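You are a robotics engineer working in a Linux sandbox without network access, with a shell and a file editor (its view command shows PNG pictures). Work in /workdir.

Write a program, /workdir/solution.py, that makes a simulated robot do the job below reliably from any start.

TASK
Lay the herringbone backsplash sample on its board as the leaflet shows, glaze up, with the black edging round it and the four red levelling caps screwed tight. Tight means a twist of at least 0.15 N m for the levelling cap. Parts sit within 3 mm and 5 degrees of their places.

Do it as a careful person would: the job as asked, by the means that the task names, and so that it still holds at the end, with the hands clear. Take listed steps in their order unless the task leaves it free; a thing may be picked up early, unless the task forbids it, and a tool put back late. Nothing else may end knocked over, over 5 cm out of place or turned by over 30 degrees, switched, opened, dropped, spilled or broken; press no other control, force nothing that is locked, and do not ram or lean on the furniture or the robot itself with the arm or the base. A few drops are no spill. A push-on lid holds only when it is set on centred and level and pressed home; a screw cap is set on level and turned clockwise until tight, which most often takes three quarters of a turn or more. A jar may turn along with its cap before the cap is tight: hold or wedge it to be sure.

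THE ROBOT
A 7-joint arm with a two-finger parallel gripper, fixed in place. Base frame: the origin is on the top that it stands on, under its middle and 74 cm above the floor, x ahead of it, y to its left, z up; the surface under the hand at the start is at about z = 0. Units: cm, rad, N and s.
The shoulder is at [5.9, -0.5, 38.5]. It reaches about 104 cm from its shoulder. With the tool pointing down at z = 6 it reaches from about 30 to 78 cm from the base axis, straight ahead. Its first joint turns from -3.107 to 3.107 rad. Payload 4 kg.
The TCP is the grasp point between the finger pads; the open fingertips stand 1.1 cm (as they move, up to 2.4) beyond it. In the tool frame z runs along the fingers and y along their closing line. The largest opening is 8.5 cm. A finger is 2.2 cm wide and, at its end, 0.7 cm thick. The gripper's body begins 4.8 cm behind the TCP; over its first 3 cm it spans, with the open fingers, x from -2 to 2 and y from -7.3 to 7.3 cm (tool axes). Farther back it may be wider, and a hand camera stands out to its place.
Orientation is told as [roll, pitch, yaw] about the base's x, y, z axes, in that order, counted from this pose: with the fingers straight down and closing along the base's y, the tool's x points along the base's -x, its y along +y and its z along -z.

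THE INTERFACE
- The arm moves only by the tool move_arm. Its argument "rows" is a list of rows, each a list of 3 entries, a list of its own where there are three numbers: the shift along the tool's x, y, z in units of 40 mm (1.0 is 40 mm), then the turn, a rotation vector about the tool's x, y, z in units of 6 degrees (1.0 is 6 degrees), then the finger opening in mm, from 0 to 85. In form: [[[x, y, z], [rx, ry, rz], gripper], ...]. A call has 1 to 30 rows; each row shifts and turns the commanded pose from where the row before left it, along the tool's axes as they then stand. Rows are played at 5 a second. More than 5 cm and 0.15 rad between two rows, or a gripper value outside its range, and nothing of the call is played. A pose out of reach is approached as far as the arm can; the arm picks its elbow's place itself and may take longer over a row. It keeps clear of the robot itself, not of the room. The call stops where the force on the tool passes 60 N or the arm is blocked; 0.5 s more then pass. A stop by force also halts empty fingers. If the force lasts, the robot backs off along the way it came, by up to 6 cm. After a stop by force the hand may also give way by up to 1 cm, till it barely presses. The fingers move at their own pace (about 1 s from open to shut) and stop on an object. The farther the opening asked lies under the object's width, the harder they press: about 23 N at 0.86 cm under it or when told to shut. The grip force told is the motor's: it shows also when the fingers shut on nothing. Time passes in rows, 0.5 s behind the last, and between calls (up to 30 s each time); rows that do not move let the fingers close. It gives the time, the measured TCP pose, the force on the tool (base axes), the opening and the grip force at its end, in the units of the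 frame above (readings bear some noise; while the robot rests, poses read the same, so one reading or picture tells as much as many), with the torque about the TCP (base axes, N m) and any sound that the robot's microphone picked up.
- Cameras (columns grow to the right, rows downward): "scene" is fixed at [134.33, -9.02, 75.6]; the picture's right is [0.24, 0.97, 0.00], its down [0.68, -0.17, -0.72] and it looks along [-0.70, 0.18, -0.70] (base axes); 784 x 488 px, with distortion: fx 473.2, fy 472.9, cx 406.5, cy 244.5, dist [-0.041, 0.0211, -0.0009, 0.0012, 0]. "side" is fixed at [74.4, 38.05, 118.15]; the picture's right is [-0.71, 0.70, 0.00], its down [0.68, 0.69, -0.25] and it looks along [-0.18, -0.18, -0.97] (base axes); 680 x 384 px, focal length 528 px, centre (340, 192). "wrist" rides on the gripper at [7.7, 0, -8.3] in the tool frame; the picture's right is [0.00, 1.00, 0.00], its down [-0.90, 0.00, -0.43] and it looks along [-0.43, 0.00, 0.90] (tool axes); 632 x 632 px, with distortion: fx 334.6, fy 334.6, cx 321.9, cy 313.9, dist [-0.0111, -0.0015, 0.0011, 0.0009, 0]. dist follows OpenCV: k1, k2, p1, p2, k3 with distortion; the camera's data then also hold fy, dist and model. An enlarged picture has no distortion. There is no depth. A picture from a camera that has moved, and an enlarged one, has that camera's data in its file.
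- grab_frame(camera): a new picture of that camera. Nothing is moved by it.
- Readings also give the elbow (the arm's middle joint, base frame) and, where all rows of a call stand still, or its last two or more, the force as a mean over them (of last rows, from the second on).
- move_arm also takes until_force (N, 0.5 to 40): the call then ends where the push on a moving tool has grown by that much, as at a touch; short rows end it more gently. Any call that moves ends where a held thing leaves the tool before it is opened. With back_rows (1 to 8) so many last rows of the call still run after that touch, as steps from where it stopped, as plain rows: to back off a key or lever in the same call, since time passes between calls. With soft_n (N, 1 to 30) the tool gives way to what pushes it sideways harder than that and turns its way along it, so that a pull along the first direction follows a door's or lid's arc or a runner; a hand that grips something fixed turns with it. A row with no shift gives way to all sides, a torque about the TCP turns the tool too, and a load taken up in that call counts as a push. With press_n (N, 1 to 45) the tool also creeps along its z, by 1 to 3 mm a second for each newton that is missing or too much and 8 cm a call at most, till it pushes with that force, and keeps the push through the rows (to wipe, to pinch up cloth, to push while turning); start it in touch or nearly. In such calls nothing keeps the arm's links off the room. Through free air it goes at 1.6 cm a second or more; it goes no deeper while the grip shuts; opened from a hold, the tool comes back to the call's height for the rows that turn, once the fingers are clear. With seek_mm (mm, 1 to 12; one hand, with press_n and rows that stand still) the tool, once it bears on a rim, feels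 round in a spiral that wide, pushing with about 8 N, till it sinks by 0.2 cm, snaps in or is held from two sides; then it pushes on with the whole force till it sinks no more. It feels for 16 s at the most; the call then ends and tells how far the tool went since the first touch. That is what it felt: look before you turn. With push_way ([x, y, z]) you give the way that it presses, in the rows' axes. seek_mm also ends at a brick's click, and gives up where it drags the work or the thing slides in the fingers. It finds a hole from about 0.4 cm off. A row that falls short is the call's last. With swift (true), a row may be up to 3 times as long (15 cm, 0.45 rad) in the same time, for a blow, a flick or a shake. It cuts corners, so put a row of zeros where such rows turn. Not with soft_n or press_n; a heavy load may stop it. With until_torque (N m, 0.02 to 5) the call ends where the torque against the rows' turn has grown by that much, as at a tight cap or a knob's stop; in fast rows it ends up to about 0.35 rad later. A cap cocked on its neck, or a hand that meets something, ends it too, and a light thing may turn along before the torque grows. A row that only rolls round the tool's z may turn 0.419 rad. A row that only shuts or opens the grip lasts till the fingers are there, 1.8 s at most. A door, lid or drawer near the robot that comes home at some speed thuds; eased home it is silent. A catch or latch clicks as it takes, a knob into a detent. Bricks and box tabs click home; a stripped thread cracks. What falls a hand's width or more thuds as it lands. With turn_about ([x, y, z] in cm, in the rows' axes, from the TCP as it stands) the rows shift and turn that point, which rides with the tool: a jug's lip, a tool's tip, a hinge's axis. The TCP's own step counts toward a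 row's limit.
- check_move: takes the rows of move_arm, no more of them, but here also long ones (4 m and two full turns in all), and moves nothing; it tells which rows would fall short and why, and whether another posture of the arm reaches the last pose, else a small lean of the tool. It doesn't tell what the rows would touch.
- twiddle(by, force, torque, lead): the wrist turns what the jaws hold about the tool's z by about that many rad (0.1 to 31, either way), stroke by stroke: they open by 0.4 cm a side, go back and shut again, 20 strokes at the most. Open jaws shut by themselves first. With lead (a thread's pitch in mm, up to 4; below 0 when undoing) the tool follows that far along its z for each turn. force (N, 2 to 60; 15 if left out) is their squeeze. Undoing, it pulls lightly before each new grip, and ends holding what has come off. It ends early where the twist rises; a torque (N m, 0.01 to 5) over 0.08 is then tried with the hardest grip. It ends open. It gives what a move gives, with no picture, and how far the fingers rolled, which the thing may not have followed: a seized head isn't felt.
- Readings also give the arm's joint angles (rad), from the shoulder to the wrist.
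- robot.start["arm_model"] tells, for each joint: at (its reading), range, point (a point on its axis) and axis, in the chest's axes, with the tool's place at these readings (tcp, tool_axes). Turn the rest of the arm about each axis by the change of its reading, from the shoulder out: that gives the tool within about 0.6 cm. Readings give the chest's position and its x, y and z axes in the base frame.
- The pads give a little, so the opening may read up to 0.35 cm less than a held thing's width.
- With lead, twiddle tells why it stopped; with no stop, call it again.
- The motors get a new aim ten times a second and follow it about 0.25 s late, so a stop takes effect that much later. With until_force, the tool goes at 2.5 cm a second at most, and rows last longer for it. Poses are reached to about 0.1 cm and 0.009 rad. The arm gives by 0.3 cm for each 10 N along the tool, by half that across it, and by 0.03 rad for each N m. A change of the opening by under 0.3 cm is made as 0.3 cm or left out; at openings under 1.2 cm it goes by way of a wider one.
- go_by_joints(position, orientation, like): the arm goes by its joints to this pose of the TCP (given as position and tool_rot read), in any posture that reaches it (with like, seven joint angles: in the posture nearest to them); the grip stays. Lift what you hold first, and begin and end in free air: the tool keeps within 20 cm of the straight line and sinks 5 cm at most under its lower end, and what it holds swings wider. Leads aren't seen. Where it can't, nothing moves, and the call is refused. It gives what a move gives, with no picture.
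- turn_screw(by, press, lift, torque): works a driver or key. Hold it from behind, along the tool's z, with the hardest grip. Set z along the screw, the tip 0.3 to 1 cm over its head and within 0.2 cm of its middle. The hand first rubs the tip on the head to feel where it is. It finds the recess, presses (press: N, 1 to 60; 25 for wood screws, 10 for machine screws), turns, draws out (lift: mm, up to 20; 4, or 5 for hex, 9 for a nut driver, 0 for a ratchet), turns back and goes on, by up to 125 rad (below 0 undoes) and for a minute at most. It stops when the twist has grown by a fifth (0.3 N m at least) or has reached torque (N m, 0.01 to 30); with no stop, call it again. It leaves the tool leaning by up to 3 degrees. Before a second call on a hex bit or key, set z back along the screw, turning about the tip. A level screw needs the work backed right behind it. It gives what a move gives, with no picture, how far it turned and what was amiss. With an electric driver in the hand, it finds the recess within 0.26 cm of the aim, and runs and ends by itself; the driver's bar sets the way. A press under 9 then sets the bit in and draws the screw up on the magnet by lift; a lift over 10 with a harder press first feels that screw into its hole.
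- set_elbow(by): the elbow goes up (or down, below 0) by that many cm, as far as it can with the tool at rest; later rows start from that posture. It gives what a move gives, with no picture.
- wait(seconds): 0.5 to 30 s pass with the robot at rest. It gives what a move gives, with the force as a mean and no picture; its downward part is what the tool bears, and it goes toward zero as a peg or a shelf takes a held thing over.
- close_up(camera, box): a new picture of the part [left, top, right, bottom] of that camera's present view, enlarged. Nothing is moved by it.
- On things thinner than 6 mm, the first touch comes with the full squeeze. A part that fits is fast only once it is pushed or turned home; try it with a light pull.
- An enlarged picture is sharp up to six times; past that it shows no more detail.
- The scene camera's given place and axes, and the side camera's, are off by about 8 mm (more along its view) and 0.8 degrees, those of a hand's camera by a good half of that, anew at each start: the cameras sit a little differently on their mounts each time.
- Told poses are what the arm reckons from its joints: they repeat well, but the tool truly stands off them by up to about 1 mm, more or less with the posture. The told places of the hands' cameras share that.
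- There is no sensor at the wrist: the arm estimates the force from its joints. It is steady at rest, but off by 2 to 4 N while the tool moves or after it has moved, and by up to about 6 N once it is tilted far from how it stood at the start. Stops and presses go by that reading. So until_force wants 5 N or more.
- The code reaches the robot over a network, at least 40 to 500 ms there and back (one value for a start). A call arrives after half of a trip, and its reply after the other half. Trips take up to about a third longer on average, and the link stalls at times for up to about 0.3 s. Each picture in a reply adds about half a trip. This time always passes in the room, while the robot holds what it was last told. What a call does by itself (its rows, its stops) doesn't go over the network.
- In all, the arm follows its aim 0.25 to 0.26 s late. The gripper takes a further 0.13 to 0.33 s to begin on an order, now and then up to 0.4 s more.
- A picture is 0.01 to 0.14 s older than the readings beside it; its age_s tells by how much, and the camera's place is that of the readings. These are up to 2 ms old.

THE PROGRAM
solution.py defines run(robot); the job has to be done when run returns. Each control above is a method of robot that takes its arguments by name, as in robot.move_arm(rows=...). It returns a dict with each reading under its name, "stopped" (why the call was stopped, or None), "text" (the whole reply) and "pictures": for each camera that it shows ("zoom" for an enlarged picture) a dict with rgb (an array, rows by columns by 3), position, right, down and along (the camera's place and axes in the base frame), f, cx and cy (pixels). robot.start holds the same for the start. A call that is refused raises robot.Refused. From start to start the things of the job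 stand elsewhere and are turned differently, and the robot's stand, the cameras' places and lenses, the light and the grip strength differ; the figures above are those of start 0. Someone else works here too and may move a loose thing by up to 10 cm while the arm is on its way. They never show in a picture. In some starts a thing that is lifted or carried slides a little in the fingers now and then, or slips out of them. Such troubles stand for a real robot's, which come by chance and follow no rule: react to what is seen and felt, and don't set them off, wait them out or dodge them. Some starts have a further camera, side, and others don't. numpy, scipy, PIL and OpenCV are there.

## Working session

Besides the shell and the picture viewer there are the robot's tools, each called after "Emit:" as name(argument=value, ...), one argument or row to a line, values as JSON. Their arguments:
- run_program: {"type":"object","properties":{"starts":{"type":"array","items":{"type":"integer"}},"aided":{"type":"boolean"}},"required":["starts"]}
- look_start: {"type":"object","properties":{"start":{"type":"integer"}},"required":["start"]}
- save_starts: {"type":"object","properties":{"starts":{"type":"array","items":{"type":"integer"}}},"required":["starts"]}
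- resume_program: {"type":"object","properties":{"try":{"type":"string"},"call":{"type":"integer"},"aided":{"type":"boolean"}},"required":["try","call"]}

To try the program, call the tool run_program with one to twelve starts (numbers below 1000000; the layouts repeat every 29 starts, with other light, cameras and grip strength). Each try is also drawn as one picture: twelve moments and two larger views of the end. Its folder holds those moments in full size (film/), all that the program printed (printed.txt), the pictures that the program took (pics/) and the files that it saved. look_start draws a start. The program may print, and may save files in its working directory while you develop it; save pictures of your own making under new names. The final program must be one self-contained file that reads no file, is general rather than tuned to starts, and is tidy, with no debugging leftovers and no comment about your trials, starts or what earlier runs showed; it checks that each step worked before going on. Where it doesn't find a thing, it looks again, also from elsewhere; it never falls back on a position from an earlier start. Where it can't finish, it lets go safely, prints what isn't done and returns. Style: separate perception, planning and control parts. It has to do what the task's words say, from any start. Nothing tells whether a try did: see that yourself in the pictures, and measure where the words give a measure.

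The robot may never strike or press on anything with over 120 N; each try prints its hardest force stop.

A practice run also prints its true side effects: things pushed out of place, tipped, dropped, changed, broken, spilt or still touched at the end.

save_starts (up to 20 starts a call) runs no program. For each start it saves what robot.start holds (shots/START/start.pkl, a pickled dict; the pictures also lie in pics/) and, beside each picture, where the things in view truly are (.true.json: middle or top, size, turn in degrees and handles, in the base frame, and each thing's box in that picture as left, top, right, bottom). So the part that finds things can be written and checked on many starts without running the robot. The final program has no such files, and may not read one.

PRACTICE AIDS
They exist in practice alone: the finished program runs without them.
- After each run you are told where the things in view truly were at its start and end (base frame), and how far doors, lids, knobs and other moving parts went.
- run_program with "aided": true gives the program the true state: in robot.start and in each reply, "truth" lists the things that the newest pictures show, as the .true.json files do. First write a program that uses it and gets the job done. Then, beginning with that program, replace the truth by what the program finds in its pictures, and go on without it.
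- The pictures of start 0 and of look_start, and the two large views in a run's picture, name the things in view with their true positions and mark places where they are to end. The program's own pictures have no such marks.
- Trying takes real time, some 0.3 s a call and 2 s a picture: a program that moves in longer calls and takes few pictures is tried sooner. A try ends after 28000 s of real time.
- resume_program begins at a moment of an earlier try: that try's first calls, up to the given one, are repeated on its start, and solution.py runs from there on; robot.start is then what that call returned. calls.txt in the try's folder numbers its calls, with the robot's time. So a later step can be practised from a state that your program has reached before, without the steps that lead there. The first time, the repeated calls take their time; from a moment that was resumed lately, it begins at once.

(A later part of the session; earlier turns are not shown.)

```bash
cd /workdir; cat src/b_perception.py
```

```text
# ======================================================================================================
# Perception
# ======================================================================================================

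class View:
    """A picture, the camera that took it, and the pixels that are hidden by things near the camera."""

    def __init__(self, picture):
        self.rgb = np.asarray(picture["rgb"], np.float32)
        left, _, right = np.linalg.svd(np.column_stack([picture[k] for k in ("right", "down", "along")]))
        self.told = self.camera = Frame(left @ right, np.array(picture["position"], float))
        self.focal = np.array([picture["f"], picture.get("fy", picture["f"])])
        self.middle = np.array([picture["cx"], picture["cy"]]) - 0.5
        self.distortion = np.array(picture.get("dist", np.zeros(5)), float)
        self.open = np.full(self.rgb.shape[:2], 255, np.uint8)
        self.tool = None

    def project(self, points, camera=None):
        """Pixels and depths of points in the base frame."""
        x, y, depth = np.moveaxis((camera or self.camera).local(points), -1, 0)
        x, y = x / np.maximum(depth, 0.3), y / np.maximum(depth, 0.3)
        k1, k2, p1, p2, k3 = self.distortion
        r2 = np.minimum(x * x + y * y, 2.5)
        gain = 1 + r2 * (k1 + r2 * (k2 + r2 * k3))
        cx, cy = np.clip(x, -1.5, 1.5), np.clip(y, -1.5, 1.5)
        bent = np.stack([x * gain + 2 * p1 * cx * cy + p2 * (r2 + 2 * cx * cx),
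                         y * gain + p1 * (r2 + 2 * cy * cy) + 2 * p2 * cx * cy], axis=-1)
        return bent * self.focal + self.middle, depth

    def sample(self, points, blur=0.0):
        """The colours at points in the base frame, and whether each is in sight."""
        points = np.asarray(points, float)
        pixels, depth = self.project(points.reshape(len(points), -1, 3))
        pixels = np.where(depth[..., None] > 0.3, np.clip(pixels, -9, 9999), -9).astype(np.float32)
        rgb = cv2.GaussianBlur(self.rgb, (0, 0), blur) if blur > 0.3 else self.rgb
        colours = cv2.remap(rgb, pixels, None, cv2.INTER_LINEAR, borderMode=cv2.BORDER_REPLICATE)
        seen = cv2.remap(self.open, pixels, None, cv2.INTER_LINEAR) == 255
        return colours.reshape(points.shape), seen.reshape(points.shape[:-1])

    def without(self, *solids):
        """This view with the convex solids, given by their corners, masked out."""
        view = copy.copy(self)
        view.open = self.open.copy()
        for corners in solids:
            local = self.camera.local(corners)
            near, far = local[local[:, 2] < 0.5], local[local[:, 2] >= 0.5]
            cuts = [a + (b - a) * (0.5 - a[2]) / (b[2] - a[2]) for a in near for b in far]
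            if len(far):
                pixels = self.project(self.camera(np.vstack([far, *cuts])))[0]
                cv2.fillConvexPoly(view.open, cv2.convexHull(np.clip(pixels, -3e4, 3e4).astype(np.int32)), 0)
        return view


def hand_solids(opening):
    """The parts of the hand that the wrist camera sees, in the tool's frame, with a margin."""
    half, tip = opening / 2, fingertip(opening)
    solids = [box_corners((-3.9, 3.0), (-4.2, 4.2), (-9.0, -6.5))]
    for side in (-1, 1):
        pad = box_corners((-1.3, 1.3), (side * (half - 0.15), side * (half + 1.0)), (tip + 0.2, tip - 4.0))
        knuckle = box_corners((-1.7, 1.7), (side * (half - 0.2), side * (half + 3.2)), (tip - 3.6,))
        root = box_corners((-2.2, 2.2), (side * 0.6, side * 7.6), (-7.0,))
        solids += [pad, np.vstack([knuckle, root])]
    return solids


def shades(rgb):
    """Lightness, greenness and yellowness, as logarithms so that differences ignore the exposure."""
    r, g, b = np.moveaxis(np.log(rgb + 12), -1, 0)
    return np.stack([(r + g + b) / 3, g - r, (r + g) / 2 - b], axis=-1)


class Plan:
    """A view redrawn from straight above, true to scale at one height."""

    def __init__(self, view, height, scale, centre=None, radius=None):
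        above = view.camera.origin[2] - height
        ahead = view.camera.axes[:2, 2] * above * 0.5
        self.centre = view.camera.origin[:2] + ahead if centre is None else np.asarray(centre)[:2]
        self.scale, self.height = scale, height
        self.half = int((radius or min(1.3 * above, 64)) * scale)
        columns, rows = np.meshgrid(*[np.arange(2 * self.half + 1)] * 2)
        self.points = self.point(columns, rows)
        colours, self.seen = view.sample(self.points, blur=0.35 * view.focal[0] / above / scale)
        self.shades = shades(colours)

    def point(self, column, row, angle=0.0):
        """The place of a pixel of this plan, or of the plan as turned() gives it."""
        local = np.stack([column - self.half, row - self.half, 0 * np.asarray(row)], axis=-1) / self.scale
        return Frame.level(*self.centre, self.height, angle)(local)

    def turned(self, image, angle):
        """The image with the direction `angle` along its rows."""
        turn = Frame.level(0, 0, 0, angle).axes[:2, :2]
        matrix = np.column_stack([turn, self.half - turn @ [self.half, self.half]])
        return cv2.warpAffine(image, matrix, image.shape[:2], flags=cv2.INTER_LINEAR | cv2.WARP_INVERSE_MAP)

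    def shifted(self, image, along, across):
        """At each pixel, the image's value that many cm further on."""
        return np.roll(image, (-round(across * self.scale), -round(along * self.scale)), axis=(0, 1))

    def mean(self, image, along, across):
        return cv2.blur(image, (int(along * self.scale) | 1, int(across * self.scale) | 1))

    def disc(self, diameter):
        return cv2.getStructuringElement(cv2.MORPH_ELLIPSE, (int(diameter * self.scale) | 1,) * 2)

    def peaks(self, score, least, angle):
        """(score, frame on the table) for each local maximum of a turned score image."""
        rows, columns = np.nonzero((score > least) & (score >= cv2.dilate(score, np.ones((7, 7)))))
        return [(float(score[r, c]), Frame.level(*self.point(c, r, angle)[:2], 0, angle))
                for r, c in zip(rows, columns)]


def best_apart(candidates, length, width):
    """Of (score, frame) pairs, the best ones whose middles lie outside each other's rectangle."""
    kept = []
    for score, frame in sorted(candidates, key=lambda c: -c[0]):
        if all(rectangle_distance(other, length, width, frame.origin) > 0 for _, other in kept):
            kept.append((score, frame))
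    return kept


# ------------------------------------------------------------------------------------------ outlines

def edge_strength(colour, step):
    """How much an RGB step from inside to outside looks like the edge of a thing of that colour."""
    r, g, b = np.moveaxis(step, -1, 0)
    light = (r + g + b) / 3
    if colour == "white":
        return np.maximum(-light, 0.3 * light)
    if colour == "green":
        return 1.5 * np.maximum(r - g, 0) + 0.4 * np.abs(light)
    if colour == "red":
        return np.maximum(g - r, 0)
    if colour == "black":
        return np.maximum(light, 0)
    return np.maximum(b - r, 0) + 0.5 * np.maximum(-light, 0)


def side_pieces(start, end, normal, count):
    """A straight edge as `count` pieces of sample points, each with its outward normal."""
    share = (np.arange(count)[:, None] + np.linspace(0.1, 0.9, 7)) / count
    points = np.asarray(start, float) + share[..., None] * np.subtract(end, start)
    return [(piece, np.array(normal, float)) for piece in points]


def box_outline(kind, eye):
    """The contour of a tile or an edging, for an eye given in the part's frame."""
    half, pieces = np.array([kind.length, kind.width]) / 2, []
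    for axis, sign in itertools.product((0, 1), (-1, 1)):
        normal, along = np.eye(3)[axis] * sign, np.eye(3)[1 - axis]
        shoulder = EDGING_SHOULDER if kind.shape == "edging" and axis == 1 else kind.height - 0.07
        faces_eye = eye @ normal > half[axis] and kind.colour != "white"
        middle = normal * half[axis] + UP * (0.05 if faces_eye else shoulder)
        span = along * (half[1 - axis] - 0.35)
        count = int(np.clip(round(half[1 - axis] * 1.2), 2, 8))
        pieces += side_pieces(middle - span, middle + span, normal, count)
    return pieces


def cap_outline(eye):
    """The contour of a cap: its flange where the body leaves it free, and the far rim of its top."""
    def off_axis(point, height):
        return np.linalg.norm((eye + (point - eye) * (height - eye[2]) / (point[2] - eye[2]))[:2])

    pieces, body, flange = [], CAP.grip_width / 2 - 0.03, CAP.width / 2
    for angle in np.linspace(0, 2 * np.pi, 24, endpoint=False):
        normal = direction(angle)
        arc = np.array([direction(angle + a) for a in np.linspace(-0.1, 0.1, 7)])
        low = arc * flange + UP * (0.03 if eye @ normal > flange else CAP_FLANGE)
        if min(off_axis(low[3], z) for z in np.linspace(0.7, CAP.height, 8)) > body + 0.1:
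            pieces.append((low, normal))
        top = arc * body + UP * CAP.height
        if eye @ normal < body and off_axis(top[3], CAP_FLANGE) > flange + 0.15:
            pieces.append((top, normal))
    return pieces


def rim_outline(eye):
    """Of each strip of the board's rim, the upper edge that is turned away from the eye."""
    middle, pieces = np.array([*RIM_MIDDLE, RIM_TOP - 0.03]), []
    for axis, sign in itertools.product((0, 1), (-1, 1)):
        outward, along = np.eye(3)[axis] * sign, np.eye(3)[1 - axis] * RIM_INSIDE[1 - axis]
        beyond = (eye - middle) @ outward - RIM_INSIDE[axis] - RIM_WIDTH / 2
        edge = middle + outward * (RIM_INSIDE[axis] + (RIM_WIDTH if beyond < 0 else 0))
        if abs(beyond) < 1.3 * (eye[2] - RIM_TOP):
            pieces += side_pieces(edge - along, edge + along, outward * (1 if beyond < 0 else -1), 10)
    return pieces


@dataclass
class Fit:
    frame: Frame
    support: float  # the share of the outline in sight that was found where the frame puts it
    sighted: float  # the share of the outline in sight


def fit_outline(view, pieces, colour, frame, spread, searched=(0, 1, 5)):
    """Moves a frame till the outline lies on the picture's edges.

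    `spread` tells how far each of its six freedoms may be off. Those in `searched` are tried out on a
    grid first; a robust least-squares fit of all of them follows.
    """
    if len(pieces) < 4:
        return Fit(frame, 0.0, 0.0)
    points, normals = (np.array(part) for part in zip(*pieces))
    spread, change = np.array(spread, float), np.zeros(6)
    for searching in (True, False):
        now = frame.nudged(change)
        world, outward, middles = now(points), normals @ now.axes.T, points.mean(axis=1)
        pixels = view.project(now(middles))[0]
        across = (view.project(world[:, -1])[0] - view.project(world[:, 0])[0])[:, ::-1] * [1, -1]
        per_cm = ((view.project(now(middles) + 0.02 * outward)[0] - pixels) * across).sum(axis=1) / 0.02
        across /= np.where(np.abs(per_cm) < 1e-6, 1e-6, per_cm)[:, None]
        slopes = np.stack([((view.project(frame.nudged(change + 1e-3 * unit)(middles))[0] - pixels)
                            * across).sum(axis=1) / 1e-3 for unit in np.eye(6)], axis=1)
        slopes = np.clip(slopes, -25, 25)
        grain = float(np.clip(np.median(np.linalg.norm(across, axis=1)), 0.04, 0.3))
        step, reach = grain / 2, 0.2 + 4 * grain
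        if searching:
            reach += np.percentile(np.abs(slopes[:, searched]) @ spread[list(searched)], 90)
        offsets = np.arange(-round(reach / step), round(reach / step) + 1) * step
        colours, seen = view.sample(world[:, None] + offsets[None, :, None, None] * outward[:, None, None])
        profile, seen = colours.mean(axis=2), seen.all(axis=2)
        rise = sum(np.roll(profile, -k, axis=1) - np.roll(profile, k, axis=1) for k in (1, 2, 3)) / 3
        strength = edge_strength(colour, rise) / (profile.mean(axis=(1, 2))[:, None] + 30)
        seen = cv2.erode(seen.astype(np.uint8), np.ones((1, 7)), borderValue=0) > 0
        strength = (strength * seen).astype(np.float32)
        rows, window, start = np.arange(len(points)), 0.06 + 1.5 * grain, np.zeros(6)
        if searching:
            start, coarseness = search_grid(strength, step, slopes, spread, searched)
            window += coarseness
        expected = slopes @ start
        nearby = np.abs(offsets - expected[:, None]) <= window
        peak = np.clip(np.argmax(strength * nearby, axis=1), 1, len(offsets) - 2)
        before, at, after = (strength[rows, peak + k] for k in (-1, 0, 1))
        found = offsets[peak] + step * np.clip((after - before) / (2 * (2 * at - before - after) + 1e-6), -1, 1)
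        sighted = (seen | ~nearby).all(axis=1) & nearby.any(axis=1)
        usable = sighted & (at > 0.035) & (at >= np.maximum(before, after))
        noise, move = 0.02 + 0.5 * grain, start
        for _ in range(8):
            weights = usable / (noise ** 2 + (found - slopes @ move) ** 2)
            prior = 1 / np.maximum(spread, 1e-5) ** 2
            move = np.linalg.solve(slopes.T * weights @ slopes + np.diag(prior),
                                   slopes.T * weights @ found - prior * change)
        change = change + move
    agreeing = usable & (np.abs(found - slopes @ move) < 0.05 + grain)
    return Fit(frame.nudged(change), agreeing.sum() / max(sighted.sum(), 4), sighted.mean())


def search_grid(strength, step, slopes, spread, searched):
    """The change of the searched freedoms that puts most of an outline on edges, and the grid's pitch."""
    sway = np.percentile(np.abs(slopes), 90, axis=0) * spread
    pitch = max(2 * step, sway[list(searched)].max() / 12)
    axes = [np.linspace(-1, 1, 2 * int(np.ceil(sway[i] / pitch)) + 1) * spread[i] if i in searched else [0.0]
            for i in range(6)]
    grid = np.stack(np.meshgrid(*axes), axis=-1).reshape(-1, 6)
    votes = cv2.dilate(strength / (strength + 0.2), np.ones((1, int(1.5 * pitch / step) | 1)))
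    index = np.clip(np.rint(grid @ slopes.T / step).astype(int) + votes.shape[1] // 2, 0, votes.shape[1] - 1)
    score = votes[np.arange(len(votes)), index].mean(axis=1)
    score -= 0.01 * np.linalg.norm(grid / np.maximum(spread, 1e-5), axis=1)
    return grid[np.argmax(score)], pitch


def fit_part(view, kind, frame, spread, searched=(0, 1, 5)):
    eye = frame.local(view.camera.origin)
    pieces = cap_outline(eye) if kind is CAP else box_outline(kind, eye)
    return fit_outline(view, pieces, kind.colour, frame, spread, searched)


def fit_resting(view, kind, frame, slack):
    """Fits a part that lies level, up to `slack` from the frame."""
    turn = 0.0 if kind is CAP else min(0.12, 2 * slack / kind.length)
    return fit_part(view, kind, frame, (slack, slack, 0, 0, 0, turn))


def fit_board(view, board, slack):
    pieces = rim_outline(board.local(view.camera.origin))
    return fit_outline(view, pieces, "wood", board, (slack, slack, 0, 0, 0, slack / 25))


# --------------------------------------------------------------------------------------------- parts
< truncated lines 283-294 >
...rn shades(face[on_face]), np.median(shades(ground[on_ground]), axis=0)


def is_grey(shade):
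    return abs(shade[1]) < 0.22 and abs(shade[2]) < 0.28 and shade[0] > 3.5


def tile_colour(view, kind, frame):
    """'green', 'white' or None. Glare can make a green tile look white, never the other way round."""
    face, ground = face_and_ground(view, kind, frame)
    if face is None:
        return None
    greenness = face[:, 1] - np.clip(ground[1], -0.08, 0.1)
    if np.percentile(greenness, 85) > 0.13 and np.percentile(greenness, 15) > -0.12:
        return "green"
    lighter = np.percentile(face[:, 0], 25) - ground[0]
    return "white" if lighter > 0.08 and is_grey(np.median(face, axis=0)) else None


def find_tiles(view, base=0.0):
    """Tiles whose undersides are at about that height, found as rectangles of edges."""
    plan = Plan(view, base + 0.9, 4)
    layers = np.ascontiguousarray(plan.shades[..., :2], np.float32)
    seen = cv2.erode(plan.seen.astype(np.float32), np.ones((3, 3)))
    slopes = [cv2.Sobel(layers, cv2.CV_32F, *order) / 4 * seen[..., None] for order in ((1, 0), (0, 1))]
    candidates = {WHITE: [], WHITE_HALF: []}
    for angle in np.radians(np.arange(0, 180, 6)):
        c, s = np.cos(angle), np.sin(angle)
        along = np.linalg.norm(slopes[0] * c + slopes[1] * s, axis=2).astype(np.float32)
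        across = np.linalg.norm(slopes[1] * c - slopes[0] * s, axis=2).astype(np.float32)
        excess = plan.turned(along - across, angle)
        ends, sides = np.maximum(excess, 0), np.maximum(-excess, 0)
        ends = plan.mean(cv2.dilate(ends / (ends + 0.07), np.ones((1, 3))), 0, 4)
        sides = plan.mean(cv2.dilate(sides / (sides + 0.07), np.ones((3, 1))), 4, 0)
        for kind, found in candidates.items():
            stretch = (kind.length - kind.width) / 2
            scores = [plan.shifted(ends, sign * kind.length / 2, 0) for sign in (-1, 1)]
            scores += [plan.shifted(sides, x, sign * kind.width / 2) for x in (-stretch, stretch) for sign in (-1, 1)]
            found += plan.peaks((np.min(scores, axis=0) + np.mean(scores, axis=0)) / 2, 0.55, angle)
    parts = []
    for size, found in candidates.items():
        for _, frame in best_apart(found, 3, 3)[:24]:
            frame = Frame.level(*frame.origin[:2], base, frame.angle)
            colour = tile_colour(view, size, frame)
            if colour:
                kind = next(k for k in TILES if k.colour == colour and k.length == size.length)
                fit = fit_resting(view, kind, frame, 0.7)
                if fit.support > 0.6 and fit.sighted > 0.7:
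                    parts.append(Part(kind, fit.frame, fit.support))
    return parts


def find_edgings(view, base=0.0):
    """Edgings, found as dark lines of the right length with bare ends."""
    plan = Plan(view, base + 0.8, 3)
    light = np.ascontiguousarray(plan.shades[..., 0], np.float32)
    usual = cv2.morphologyEx(cv2.morphologyEx(light, cv2.MORPH_CLOSE, plan.disc(5)), cv2.MORPH_OPEN, plan.disc(9))
    dark = (np.clip((usual - light - 0.25) / 0.4, 0, 1) * plan.seen).astype(np.float32)
    bare = ((1 - dark) * plan.seen).astype(np.float32)
    candidates = {LONG_EDGING: [], SHORT_EDGING: []}
    for angle in np.radians(np.arange(0, 180, 2)):
        turned, free = plan.turned(dark, angle), plan.mean(plan.turned(bare, angle), 0.9, 0.9)
        line = plan.mean(cv2.dilate(turned, np.ones((3, 1))), 3, 0)
        for kind, found in candidates.items():
            half = kind.length / 2
            weakest = np.min([plan.shifted(line, x, 0) for x in np.linspace(1.7 - half, half - 1.7, 7)], axis=0)
            ends = np.minimum(plan.shifted(free, half + 1.5, 0), plan.shifted(free, -half - 1.5, 0))
            found += plan.peaks(np.minimum(weakest, ends) * (0.5 + plan.mean(turned, kind.length, 1.4) / 2),
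                                0.45, angle)
    parts = []
    for kind, found in candidates.items():
        for _, frame in best_apart(found, kind.length, 3.6)[:8]:
            frame = Frame.level(*frame.origin[:2], base, frame.angle)
            fit = fit_part(view, kind, frame, (1.6, 0.9, 0, 0, 0, 0.04))
            face, ground = face_and_ground(view, kind, fit.frame)
            if fit.support > 0.55 and fit.sighted > 0.7 and face is not None and is_grey(ground):
                parts.append(Part(kind, fit.frame, fit.support))
    return parts


def find_caps(view, base=0.0):
    """Caps, found as red patches of the right size; the score tells how well they match an upright one."""
    plan = Plan(view, base + 1.3, 4)
    red = (plan.shades[..., 1] < -0.5) & (plan.shades[..., 2] < -0.85 * plan.shades[..., 1]) & plan.seen
    count, _, stats, middles = cv2.connectedComponentsWithStats(red.astype(np.uint8))
    parts = []
    for (_, _, width, height, area), middle in zip(stats[1:count], middles[1:count]):
        if 5.5 < area / plan.scale ** 2 < 26 and max(width, height) < 8 * plan.scale:
            fit = fit_resting(view, CAP, Frame.level(*plan.point(*middle)[:2], base), 0.9)
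            fit = fit_resting(view, CAP, fit.frame, 0.2)
            if fit.sighted > 0.7 and fit.support > 0.2:
                parts.append(Part(CAP, fit.frame, fit.support))
    return parts


FINDERS = {"tile": find_tiles, "edging": find_edgings, "cap": find_caps}


def overlaps(one, other):
    margin = 0.8 if one.kind.shape == other.kind.shape == "edging" else 0.0
    return min(part_distance(one, other.frame.origin), part_distance(other, one.frame.origin)) < margin


def merge_sightings(sightings):
    """One part for each group of sightings at the same spot; those seen often and well score highest."""
    groups = []
    for part in sorted(sightings, key=lambda p: -p.score - 0.01 * p.kind.length):
        group = next((g for g in groups if g[0].kind.shape == part.kind.shape and overlaps(g[0], part)), None)
        if group is None:
            groups.append([part])
        else:
            group.append(part)
    parts = []
    for group in groups:
        sizes = [[p for p in group if p.kind.length == length] for length in {p.kind.length for p in group}]
        alike = max(sizes, key=lambda same: sum(p.score for p in same) * same[0].kind.length)
        kind = next((p.kind for p in alike if p.kind.colour == "green"), alike[0].kind)
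        parts.append(Part(kind, alike[0].frame, sum(p.score for p in alike)))
    return parts


# --------------------------------------------------------------------------- board, leaflet and table

def find_board(views):
    """The board's frame from its wooden rim, with the way round told by the spacers; or None."""
    best = None
    for view in views:
        plan = Plan(view, RIM_TOP, 2)
        warmth = np.ascontiguousarray(plan.shades[..., 2] - plan.shades[..., 1], np.float32)
        warmth = cv2.morphologyEx(warmth, cv2.MORPH_TOPHAT, plan.disc(3))
        warmth = (np.clip(warmth / 0.25, 0, 1) * plan.seen).astype(np.float32)
        x, y = RIM_INSIDE + RIM_WIDTH / 2
        candidates = []
        for angle in np.radians(np.arange(0, 180, 3)):
            turned = plan.turned(warmth, angle)
            long = plan.mean(cv2.dilate(turned, np.ones((3, 1))), 2 * x, 0)
            short = plan.mean(cv2.dilate(turned, np.ones((1, 3))), 0, 2 * y)
            strips = [plan.shifted(long, 0, sign * y) for sign in (-1, 1)]
            strips += [plan.shifted(short, sign * x, 0) for sign in (-1, 1)]
            score = (np.min(strips, axis=0) + np.mean(strips, axis=0)) / 2 - plan.mean(turned, 2 * x - 3, 2 * y - 3)
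            candidates += plan.peaks(score, 0.35, angle)
        for _, middle in best_apart(candidates, 10, 10)[:3]:
            fit = fit_board(view, middle * Frame.level(*-RIM_MIDDLE), 1.2)
            if fit.support > 0.6 and fit.sighted > 0.6:
                other = fit.frame * Frame.level(*2 * RIM_MIDDLE, 0, np.pi)
                yellow = [np.mean(shades(view.sample(b(SPACERS))[0])[:, 2]) for b in (fit.frame, other)]
                score = fit.support * fit.sighted + abs(yellow[0] - yellow[1])
                if best is None or score > best[0]:
                    best = score, (fit.frame, other)[int(np.argmax(yellow))]


def spacer_pixels(view, board):
    """The middles of the yellow patches on the bare board."""
    bed, seen = view.sample(board(SPACERS + [1.5, 1.5, BED - SPACER_HEIGHT]))
    if seen.sum() < 4:
        return np.zeros((0, 2))
    r, g, b = np.moveaxis((view.rgb + 3) / (np.median(bed[seen], axis=0) + 3), -1, 0)
    yellow = ((r - b) > 0.4 * (r + b)) & (g > 0.55 * r) & (r > 0.2)
    count, labels, stats, middles = cv2.connectedComponentsWithStats(yellow.astype(np.uint8))
    cut = set(labels[cv2.erode(view.open, np.ones((5, 5)), borderValue=0) == 0])
    scale = view.focal[0] / view.camera.origin[2]
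    return np.array([middles[i] for i in range(1, count)
                     if i not in cut and 0.15 < stats[i, cv2.CC_STAT_AREA] / scale ** 2 < 3]).reshape(-1, 2)


def calibrate(views, board):
    """The wrist camera's mounting error and the board's frame, from the spacers in several views.

    Also gives the number of spacers that agree with the result.
    """
    def residuals(values, pairs):
        frame = board * Frame.level(values[6], values[7], 0, values[8])
        misses = [values[:6] / [0.5, 0.5, 0.5, 0.01, 0.01, 0.01] * 0.02]
        for view, (spacers, pixels) in zip(views, pairs):
            drawn, depth = view.project(frame(spacers), view.told.nudged(values[:6]))
            misses.append(((drawn - pixels) * depth[:, None] / view.focal * np.minimum(1, 20 / depth[:, None])).ravel())
        return np.concatenate(misses)

    def match(values, tolerance):
        frame, pairs = board * Frame.level(values[6], values[7], 0, values[8]), []
        for view, pixels in zip(views, patches):
            drawn, depth = view.project(frame(SPACERS), view.told.nudged(values[:6]))
            pixels = np.vstack([pixels, [[1e5, 1e5]]])
            gaps = np.linalg.norm(drawn[:, None] - pixels, axis=2) * depth[:, None] / view.focal[0]
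            near = gaps.min(axis=1) < tolerance
            pairs.append((SPACERS[near], pixels[gaps.argmin(axis=1)[near]]))
        return pairs

    patches, values = [spacer_pixels(view, board) for view in views], np.zeros(9)
    for tolerance, noise in ((1.9, 0.2), (0.8, 0.05), (0.25, 0.03)):
        values = least_squares(residuals, values, args=(match(values, tolerance),), loss="soft_l1", f_scale=noise).x
    agreeing = sum(len(spacers) for spacers, _ in match(values, 0.1))
    return values[:6], board * Frame.level(values[6], values[7], 0, values[8]), agreeing


def find_leaflet(views, board):
    """The leaflet's frame, by matching the coarse look of its print in the views; or None."""
    across, up = np.meshgrid(np.arange(-20.25, 21, 1.5), np.arange(0.75, 29.5, 1.5))
    ink = sum(darkness * np.clip((w / 2 - np.abs(across - x)) / 1.5 + 0.5, 0, 1)
              * np.clip((h / 2 - np.abs(up - y)) / 1.5 + 0.5, 0, 1) for x, y, w, h, darkness in SHEET_PRINT).ravel()
    sheet = np.stack([-up * np.sin(SHEET_LEAN), across, 0.2 + up * np.cos(SHEET_LEAN)], axis=-1).reshape(-1, 3)

    def likeness(poses, stride):
        c, s = np.cos(poses[:, 2:]), np.sin(poses[:, 2:])
        x, y, z = sheet[::stride].T
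        points = np.stack([poses[:, :1] + c * x - s * y, poses[:, 1:2] + s * x + c * y, z + 0 * c], axis=-1)
        total = np.zeros(len(poses))
        for view in views:
            colours, seen = view.sample(points, blur=view.focal[0] * 0.006)
            count = seen.sum(axis=1, keepdims=True) + 1e-6
            light, paper = [(v - (v * seen).sum(axis=1, keepdims=True) / count) * seen
                            for v in (colours.mean(axis=2), -ink[None, ::stride])]
            norm = np.sqrt(((light ** 2).sum(axis=1) + 100 * count[:, 0]) * (paper ** 2).sum(axis=1)) + 1e-6
            total += np.maximum((light * paper).sum(axis=1) / norm, 0) ** 2 * seen.mean(axis=1)
        return total

    steps = np.arange(-45, 46, 2.0)
    poses = np.array([(*(board.origin[:2] + (x, y)), np.arctan2(-y, -x) + turn) for x in steps for y in steps
                      if 12 < np.hypot(x, y) < 46 for turn in np.radians(np.arange(-50, 51, 10))])
    scores = np.concatenate([likeness(chunk, 3) for chunk in np.array_split(poses, 8)])
    poses = poses[np.argsort(-scores)[:12]]
    around = np.array(list(itertools.product((-1, 0, 1), repeat=3))) * [1, 1, 0.08]
    for size in (1.0, 1.0, 0.5, 0.5, 0.25, 0.25):
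        tried = poses[:, None] + around * size
        scores = likeness(tried.reshape(-1, 3), 1).reshape(len(poses), -1)
        poses = tried[np.arange(len(poses)), scores.argmax(axis=1)]
    x, y, angle = poses[np.argmax(scores.max(axis=1))]
    return Frame.level(x, y, 0, angle) if scores.max() > 0.4 else None


class Table:
    """Where the table top was seen bare or under a part, and where other things stand on it."""

    def __init__(self, views, board, parts):
        plans = [Plan(view, 0, 2, board.origin, 85) for view in views]
        self.plan, points = plans[0], plans[0].points
        gaps = np.min([board_distance(board, points)] + [part_distance(p, points) for p in parts], axis=0)
        beside, top = (gaps > 1.0) & (gaps < 2.5), gaps < 1.0
        for plan in plans:
            if (beside & plan.seen).sum() < 200:
                continue
            off = plan.shades - np.median(plan.shades[beside & plan.seen], axis=0)
            rough = cv2.morphologyEx(off.astype(np.float32), cv2.MORPH_GRADIENT, np.ones((3, 3))).max(axis=2)
            plain = (plan.seen & (rough < 0.12) & (np.abs(off[..., 1:]).max(axis=2) < 0.1)
                     & (off[..., 0] > -0.6) & (off[..., 0] < 0.25))
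            plain = cv2.morphologyEx(plain.astype(np.uint8), cv2.MORPH_OPEN, np.ones((3, 3)))
            count, labels = cv2.connectedComponents(plain, connectivity=4)
            touching = np.bincount(labels[beside], minlength=count) > 40
            top |= touching[labels] & (labels > 0)
        top = cv2.morphologyEx(top.astype(np.uint8), cv2.MORPH_CLOSE, self.plan.disc(3))
        whole = cv2.fillConvexPoly(np.zeros_like(top), cv2.convexHull(cv2.findNonZero(top)), 1)
        clutter = cv2.morphologyEx(whole - top, cv2.MORPH_OPEN, self.plan.disc(2.5))
        self.inset = cv2.distanceTransform(top, cv2.DIST_L2, 3) / self.plan.scale
        self.from_clutter = np.minimum(cv2.distanceTransform(1 - clutter, cv2.DIST_L2, 3) / self.plan.scale, 50)

    def _read(self, image, points):
        index = np.rint((np.asarray(points)[..., :2] - self.plan.centre) * self.plan.scale) + self.plan.half
        index = np.clip(index.astype(int), 0, 2 * self.plan.half)
        return image[index[..., 1], index[..., 0]]

    def room(self, points):
        """How far the points are inside the known table top."""
        return self._read(self.inset, points)

    def clutter_distance(self, points):
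        return self._read(self.from_clutter, points)
```

```bash
cd /workdir; cat dev/base.py dev/geo.py dev/truth.py dev/mont.py; cat solution.py
```

```text
import numpy as np, cv2, time, pickle
from scipy.spatial.transform import Rotation as Rot
R0=np.diag([-1.,1,-1])
wrap=lambda a:(a+np.pi)%(2*np.pi)-np.pi
rad=np.radians
def rot_of(rpy): return Rot.from_euler('xyz',rpy).as_matrix()@R0
def rpy_of(R): return Rot.from_matrix(R@R0).as_euler('xyz')
def tool(h,tilt=0.):
    x=np.array([np.cos(h),np.sin(h),0]); z=np.array([0,0,-1.]); y=np.cross(z,x)
    return np.column_stack([x*np.cos(tilt)-z*np.sin(tilt),y,z*np.cos(tilt)+x*np.sin(tilt)])
def tip(w): return 2.42-5.715+np.sqrt(5.715**2-(w/2-.55)**2)
class Kin:
    def __init__(s,st):
        m=st['arm_model']; o=np.array(st['chest position']); C=np.array(st['chest axes'])
        s.q0=np.array(m['at']); s.P=o+np.array(m['point'])@C; s.ax=np.array(m['axis'])@C; s.ax/=np.linalg.norm(s.ax,axis=1)[:,None]
        s.tcp=o+np.array(m['tcp'])@C; s.T=(np.array(m['tool_axes'])@C).T; s.range=np.array(m['range'])
    def fk(s,q):
        Rs=Rot.from_rotvec(s.ax*(q-s.q0)[:,None]).as_matrix(); R=np.eye(3); t=np.zeros(3); P=[];A=[]
        for i in range(7):
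            P.append(R@s.P[i]+t); A.append(R@s.ax[i]); R=R@Rs[i]; t=P[-1]-R@s.P[i]
        return R@s.tcp+t,R@s.T,np.array(P),np.array(A)
    def ik(s,p,R):
        w=p-31*R[:,2]; az=np.arctan2(w[1],w[0]-6); h=np.arctan2(R[0,1],-R[1,1])
        q=np.array([az,.8,0,1.1,0,.9,wrap(h-az)]); free=[0,1,3,4,5,6]
        for _ in range(80):
            t,T,P,A=s.fk(q); e=np.r_[p-t,30*Rot.from_matrix(R@T.T).as_rotvec()]
            if np.linalg.norm(e)<.01: return q
            J=np.vstack([np.cross(A,t-P).T,30*A.T])[:,free]
            d=np.linalg.solve(J.T@J+.5*np.eye(6),J.T@e); q[free]+=d*min(1,.3/abs(d).max()); q[3]=max(q[3],.04)
        return None
class A:
    def __init__(s,robot):
        s.r=robot; s.last=robot.start; s.grip=85; s.k=Kin(robot.start); s.out=open('log.txt','w'); s.n=0
    @property
    def p(s): return np.array(s.last['position'])
    @property
    def R(s): return rot_of(s.last['tool_rot'])
    def say(s,*a): print(*a,file=s.out,flush=True)
    def call(s,name,**k):
        t=time.time(); r=getattr(s.r,name)(**k); s.n+=1
        if 'position' in r:
            s.last=r; s.say(s.n,name[:4],r.get('time'),r.get('position'),r.get('tool_rot'),'F',r.get('contact_force'),'Mz',r['moment'][2],'w',r.get('gripper_width'),r.get('gripper_force'),(r.get('stopped') or '')[:60])
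        return r
    def rows(s,p,R,grip,step=3.,ang=.12):
        p0,Ra=s.p,s.R; rv=Rot.from_matrix(Ra.T@R).as_rotvec()
        n=int(max(1,np.ceil(np.linalg.norm(p-p0)/step),np.ceil(np.linalg.norm(rv)/ang)))
        out=[]
        for i in range(n):
            Ri=Ra@Rot.from_rotvec(rv*i/n).as_matrix()
            out.append([(Ri.T@(p-p0)/n/4).tolist(),(rv/n/np.radians(6)).tolist(),grip])
        return out
    def go(s,p,R=None,grip=None,step=3.,ang=.12,**k):
        if grip is not None: s.grip=grip
        rows=s.rows(np.array(p,float),s.R if R is None else R,s.grip,step,ang)
        for i in range(0,len(rows),30):
            r=s.call('move_arm',rows=rows[i:i+30],**k)
            if r['stopped']: break
        return r
    def hand(s,g):
        s.grip=g; return s.call('move_arm',rows=[[[0,0,0],[0,0,0],g]])
    def joints(s,p,R):
        p=np.array(p,float); like=s.k.ik(p,R)
        r=s.call('go_by_joints',position=p.tolist(),orientation=rpy_of(R).tolist(),like=[float(x) for x in like])
        s.say('   like',like.round(2),'got',np.round(r['joint angles'],2))
        return r
    def pic(s,box=None,cam='wrist'):
        r=s.call('grab_frame',camera=cam) if box is None else s.call('close_up',camera=cam,box=[int(round(b)) for b in box])
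        p=list(r['pictures'].values())[0]; s.pics=getattr(s,'pics',[])+[dict(p,tcp=s.p,R=s.R,n=s.n,w=s.last['gripper_width'])]
        return p
    def zoom(s,P,half,cam='wrist'):
        import geo
        c=s.r.start['pictures'][cam]
        if cam=='wrist': c=dict(c,position=s.p+s.R@[7.7,0,-8.3],right=s.R@[0,1,0],down=s.R@[-.902,0,-.431],along=s.R@[-.431,0,.902])
        (u,v),_=geo.project(c,P); return s.pic([u-half,v-half,u+half,v+half],cam)
    def save(s): pickle.dump(s.pics,open('pics.pkl','wb'))
import numpy as np, cv2
def project(p,P):
    P=np.asarray(P,float); d=P-np.asarray(p['position'])
    z=d@np.asarray(p['along']); x=d@np.asarray(p['right'])/z; y=d@np.asarray(p['down'])/z
    if p.get('dist') is not None:
        k1,k2,p1,p2,k3=p['dist']; r2=x*x+y*y; k=1+k1*r2+k2*r2*r2+k3*r2**3
        x,y=x*k+2*p1*x*y+p2*(r2+2*x*x), y*k+p1*(r2+2*y*y)+2*p2*x*y
    return np.stack([p['f']*x+p['cx'],p.get('fy',p['f'])*y+p['cy']],-1),z
def rect(p,o,ux,uy,w,h,res):
    X,Y=np.meshgrid((np.arange(int(w*res))+.5)/res-w/2,(np.arange(int(h*res))+.5)/res-h/2)
    P=np.asarray(o)+X[...,None]*np.asarray(ux)+Y[...,None]*np.asarray(uy)
    uv,z=project(p,P); uv[z<=0]=-1e4
    return cv2.remap(p['rgb'],uv[...,0].astype('f4')-.5,uv[...,1].astype('f4')-.5,cv2.INTER_CUBIC)
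def load(fn):
    import json
    p=json.load(open(fn[:-4]+'.json')); p['rgb']=cv2.imread(fn)[...,::-1].copy()
    for k in ('position','right','down','along'): p[k]=np.array(p[k])
    return p
import json,pickle,numpy as np
def things(s):
    out=[]
    for c in ('side','scene','wrist'):
        for t in json.load(open(f'/workdir/shots/{s}/pics/000_{c}.true.json'))['things']:
            if not any(o['name']==t['name'] and np.allclose(o['centre'],t['centre']) for o in out): out.append(t)
    return out
def start(s): return pickle.load(open(f'/workdir/shots/{s}/start.pkl','rb'))
if __name__=='__main__':
    from collections import Counter
    for s in range(29):
        T=things(s); st=start(s)
        b=[t for t in T if 'board' in t['name']][0]
        far=max(np.hypot(*t['centre'][:2]) for t in T); near=min(np.hypot(*t['centre'][:2]) for t in T)
        print(s,b['centre'],b['size'],b['yaw'],'n',len(T),'far %.0f near %.0f'%(far,near),st['position'],st['tool_rot'],st['pictures']['scene']['position'].round(0),st['pictures']['side']['position'].round(0))
    print(Counter((t['name'],tuple(t['size']),t['tilt']) for s in range(29) for t in things(s)))
import sys,cv2,numpy as np
def mont(files,out,cols=2,w=None):
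    ims=[cv2.imread(f) if isinstance(f,str) else f for f in files]
    if w: ims=[cv2.resize(i,(w,int(i.shape[0]*w/i.shape[1])),interpolation=cv2.INTER_AREA if w<i.shape[1] else cv2.INTER_CUBIC) for i in ims]
    H=max(i.shape[0] for i in ims);W=max(i.shape[1] for i in ims)
    rows=(len(ims)+cols-1)//cols
    o=np.zeros((rows*H,cols*W,3),np.uint8)
    for k,i in enumerate(ims): o[k//cols*H:k//cols*H+i.shape[0],k%cols*W:k%cols*W+i.shape[1]]=i
    cv2.imwrite(out,o)
if __name__=='__main__':
    mont(sys.argv[4:],sys.argv[1],int(sys.argv[2]),int(sys.argv[3]) or None)
import sys; sys.path.insert(0,'/workdir/dev')
from base import *
def run(robot):
    a=A(robot); d=lambda h:np.array([np.cos(h),np.sin(h),0])
    b=[t for t in robot.start['truth'] if 'board' in t['name']][0]; B=np.array(b['centre'])*[1,1,0]
    a.go([*a.p[:2],40])
    azs=rad([-60,-22,16,54,92])
    if a.p[1]>10: azs=azs[::-1]
    for az in azs:
        a.joints([6,0,40]+52.5*d(az),tool(az,.44)); a.pic()
    a.pic(cam='scene')
    az=np.arctan2(B[1],B[0]-6); a.joints(B+[0,0,38],tool(az))
    for h,z in ((0,18),(1.4,16),(-1.4,10)):
        a.joints(B+[0,0,z]-2*d(az+h),tool(az+h)); a.pic()
    a.save()
```

```bash
cd /workdir; sed -n 275,300p src/b_perception.py; ls runs/010_start37 runs/010_start37/pics; cat runs/010_start37/log.txt; python3 dev/truth.py | cut -c1-200 | head -32
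```

```text
def fit_board(view, board, slack):
    pieces = rim_outline(board.local(view.camera.origin))
    return fit_outline(view, pieces, "wood", board, (slack, slack, 0, 0, 0, slack / 25))


# --------------------------------------------------------------------------------------------- parts

def face_and_ground(view, kind, frame):
    """The shades on a part's top, and the median shade of what lies round it."""
    x, y = np.meshgrid(np.linspace(-1, 1, 15), np.linspace(-1, 1, 9))
    half = np.array([kind.length / 2, kind.width / 2, 0])
    grid = np.stack([x, y, 0 * x], axis=-1).reshape(-1, 3)
    face, on_face = view.sample(frame(grid * (half - [0.3, 0.3, 0]) + UP * kind.height))
    ring = grid[np.abs(grid).max(axis=1) == 1] * (half + [1.0, 1.0, 0])
    ground, on_ground = view.sample(frame(ring))
    if on_face.mean() < 0.4 or on_ground.mean() < 0.3:
        return None, None
    return shades(face[on_face]), np.median(shades(ground[on_ground]), axis=0)


def is_grey(shade):
    return abs(shade[1]) < 0.22 and abs(shade[2]) < 0.28 and shade[0] > 3.5


runs/010_start37:
calls.txt
film
film.png
log.txt
pics
printed.txt
solution.py

runs/010_start37/pics:
000_scene.json
000_scene.png
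000_side.json
000_side.png
000_wrist.json
000_wrist.png
004_wrist.json
004_wrist.png
006_wrist.json
006_wrist.png
008_wrist.json
008_wrist.png
011_wrist.json
011_wrist.png
1 move 1.0 [44.39, -31.2, 40.03] [-0.002, 0.0, 0.0] F [1.2, -0.1, 0.0] Mz -0.16 w 8.51 0.0 
2 go_b 8.6 [32.29, -45.42, 40.01] [0.002, 0.436, 2.091] F [0.6, -0.5, -1.1] Mz 0.1 w 8.51 0.0 
   like [-1.05  0.24  0.    1.7  -0.    0.76  0.  ] got [-1.04  0.24  0.01  1.7   0.    0.77 -0.  ]
4 go_b 11.0 [54.73, -19.56, 39.97] [0.004, 0.44, 2.761] F [2.0, -2.3, 0.0] Mz 0.08 w 8.51 0.0 
   like [-0.39  0.24  0.    1.7  -0.    0.76  0.  ] got [-0.41  0.24 -0.03  1.7   0.02  0.76 -0.01]
6 go_b 13.5 [56.5, 14.47, 39.97] [-0.001, 0.434, -2.866] F [1.9, -1.6, -0.4] Mz 0.16 w 8.51 0.0 
   like [ 0.28  0.24  0.    1.7  -0.    0.76  0.  ] got [ 0.25  0.24 -0.03  1.69  0.01  0.77 -0.01]
8 go_b 16.0 [36.79, 42.49, 40.05] [-0.002, 0.438, -2.195] F [0.3, -0.2, 1.9] Mz -0.01 w 8.51 0.1 
   like [ 0.94  0.24  0.    1.7  -0.    0.76  0.  ] got [ 0.91  0.24 -0.04  1.7   0.01  0.77 -0.  ]
0 [53.0, 16.8, 2.1] [32.2, 24.9, 4.2] 139.0 n 16 far 95 near 34 [49.11, -22.52, 32.1] [0.0, 0.0, 0.0] [134.  -9.  76.] [ 74.  38. 118.]
1 [55.8, 21.4, 2.1] [32.2, 24.9, 4.2] 139.0 n 16 far 98 near 45 [44.88, 23.85, 29.11] [0.002, 0.0, -0.002] [ 51. 112.  66.] [ 67.  37. 117.]
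2 [50.0, -20.5, 2.1] [32.2, 24.9, 4.2] 96.0 n 16 far 88 near 31 [57.14, 17.65, 23.83] [0.0, 0.0, 0.0] [ 93. -85.  78.] [ 63. -30. 117.]
3 [53.8, 18.4, 2.1] [32.2, 24.9, 4.2] 135.0 n 16 far 93 near 34 [33.05, 34.54, 30.25] [0.0, 0.0, 0.0] [69. 89. 91.] [ 88.  26. 115.]
4 [53.8, 18.4, 2.1] [32.2, 24.9, 4.2] 135.0 n 16 far 93 near 48 [47.17, 26.97, 34.87] [0.0, 0.0, 0.0] [ 49. 132.  99.] [ 84.  29. 117.]
5 [46.7, 25.5, 2.1] [32.2, 24.9, 4.2] 135.0 n 16 far 88 near 37 [21.29, 49.07, 27.77] [0.002, 0.0, 0.0] [125.   9.  83.] [ 82.  43. 114.]
6 [46.8, 24.6, 2.1] [32.2, 24.9, 4.2] 141.0 n 16 far 86 near 37 [40.22, 19.01, 29.87] [0.0, 0.0, 0.002] [45. 95. 91.] [ 78.  38. 113.]
7 [53.8, 18.4, 2.1] [32.2, 24.9, 4.2] 135.0 n 16 far 97 near 34 [54.29, 1.63, 24.22] [0.0, 0.0, 0.0] [130. -16.  83.] [ 75.  37. 121.]
8 [45.8, -11.6, 2.1] [32.2, 24.9, 4.2] 45.0 n 16 far 93 near 26 [31.88, -28.46, 30.09] [0.002, 0.0, 0.0] [137.  -0.  67.] [ 63. -39. 117.]
9 [52.9, 16.4, 2.1] [32.2, 24.9, 4.2] 133.0 n 16 far 90 near 44 [47.59, 20.94, 32.45] [0.0, 0.0, 0.0] [43. 79. 98.] [ 80.  31. 115.]
10 [56.7, 19.9, 2.1] [32.2, 24.9, 4.2] 135.0 n 16 far 98 near 36 [53.82, 7.66, 27.33] [-0.002, 0.0, 0.0] [123.   9.  95.] [ 57.  65. 111.]
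11 [53.2, 16.4, 2.1] [32.2, 24.9, 4.2] 136.0 n 16 far 98 near 38 [54.92, -25.04, 26.73] [0.0, 0.0, 0.0] [ 26. 138.  92.] [ 92.  38. 116.]
12 [50.0, 6.0, 2.1] [32.2, 24.9, 4.2] 91.0 n 16 far 76 near 43 [52.93, -12.48, 31.81] [0.003, -0.002, 0.0] [90. 85. 69.] [ 56. -14. 124.]
13 [50.0, 3.6, 2.1] [32.2, 24.9, 4.2] 86.0 n 16 far 76 near 42 [49.01, -23.48, 34.89] [-0.002, 0.0, 0.002] [104. 106. 106.] [ 81. -15. 119.]
14 [52.3, 17.8, 2.1] [32.2, 24.9, 4.2] 132.0 n 16 far 97 near 40 [51.02, -18.93, 34.32] [-0.002, -0.002, 0.0] [145.   2.  69.] [ 36.  21. 121.]
15 [53.8, 18.4, 2.1] [32.2, 24.9, 4.2] 135.0 n 16 far 98 near 40 [49.81, -21.79, 34.88] [0.0, -0.002, 0.0] [ 42. 104. 127.] [ 69.  48. 117.]
16 [52.5, 17.7, 2.1] [32.2, 24.9, 4.2] -46.0 n 16 far 95 near 39 [28.34, 46.43, 31.22] [0.001, 0.0, 0.0] [132. -13.  72.] [ 62.  52. 114.]
17 [54.9, 17.4, 2.1] [32.2, 24.9, 4.2] 135.0 n 16 far 92 near 32 [46.18, 16.73, 27.26] [0.0, 0.0, 0.002] [34. 94. 99.] [ 64.  42. 127.]
18 [54.5, 17.0, 2.1] [32.2, 24.9, 4.2] 137.0 n 16 far 93 near 44 [54.29, -1.88, 25.85] [0.001, 0.0, -0.002] [131.  10.  79.] [ 78.  44. 111.]
19 [45.3, 24.6, 2.1] [32.2, 24.9, 4.2] 136.0 n 16 far 88 near 40 [19.48, 38.16, 25.74] [0.0, 0.0, 0.0] [149.  -4. 107.] [ 70.  43. 117.]
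20 [59.5, 15.8, 2.1] [32.2, 24.9, 4.2] -137.0 n 16 far 102 near 40 [25.6, 34.1, 31.09] [0.0, 0.0, 0.0] [ 61.  71. 101.] [ 93.  17. 113.]
21 [48.3, 24.5, 2.1] [32.2, 24.9, 4.2] 134.0 n 16 far 91 near 34 [47.92, 25.65, 33.37] [0.002, 0.0, -0.001] [38. 99. 92.] [ 59.  47. 120.]
22 [57.6, 20.2, 2.1] [32.2, 24.9, 4.2] 132.0 n 16 far 99 near 37 [53.61, 8.87, 27.43] [0.0, 0.0, 0.0] [ 33. 101.  78.] [ 92.  32. 113.]
23 [49.5, 28.1, 2.1] [32.2, 24.9, 4.2] 122.0 n 16 far 86 near 40 [31.14, 40.64, 27.49] [0.0, 0.0, 0.0] [ 46. 147.  83.] [ 69.  26. 118.]
24 [47.9, 28.9, 2.1] [32.2, 24.9, 4.2] 44.0 n 16 far 85 near 42 [21.75, 46.48, 30.2] [-0.002, 0.0, 0.002] [162.  10.  88.] [ 66.  59. 111.]
25 [58.1, 20.5, 2.1] [32.2, 24.9, 4.2] 139.0 n 16 far 97 near 48 [28.92, 45.89, 30.6] [0.0, 0.0, 0.0] [118.  19.  99.] [ 64.  59. 114.]
26 [50.1, 2.8, 2.1] [32.2, 24.9, 4.2] 89.0 n 16 far 79 near 36 [31.95, -29.49, 33.65] [0.0, 0.0, 0.0] [ 93. -69.  72.] [ 85.  13. 116.]
27 [48.6, 6.3, 2.1] [32.2, 24.9, 4.2] 92.0 n 16 far 76 near 44 [46.58, 33.84, 33.97] [0.0, 0.0, 0.0] [ 92. -71.  66.] [105.   6. 142.]
28 [55.9, 22.4, 2.1] [32.2, 24.9, 4.2] 132.0 n 16 far 95 near 39 [46.67, 27.87, 34.91] [0.0, -0.002, 0.0] [131.  25.  80.] [ 63.  53. 112.]
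Counter({('white tile', (10.3, 4.9, 1.0), 0): 116, ('green tile', (10.3, 4.9, 1.0), 0): 116, ('white half tile', (4.9, 4.9, 1.0), 0): 58, ('green half tile', (4.9, 4.9, 1.0), 0): 58, ('short black edg
```

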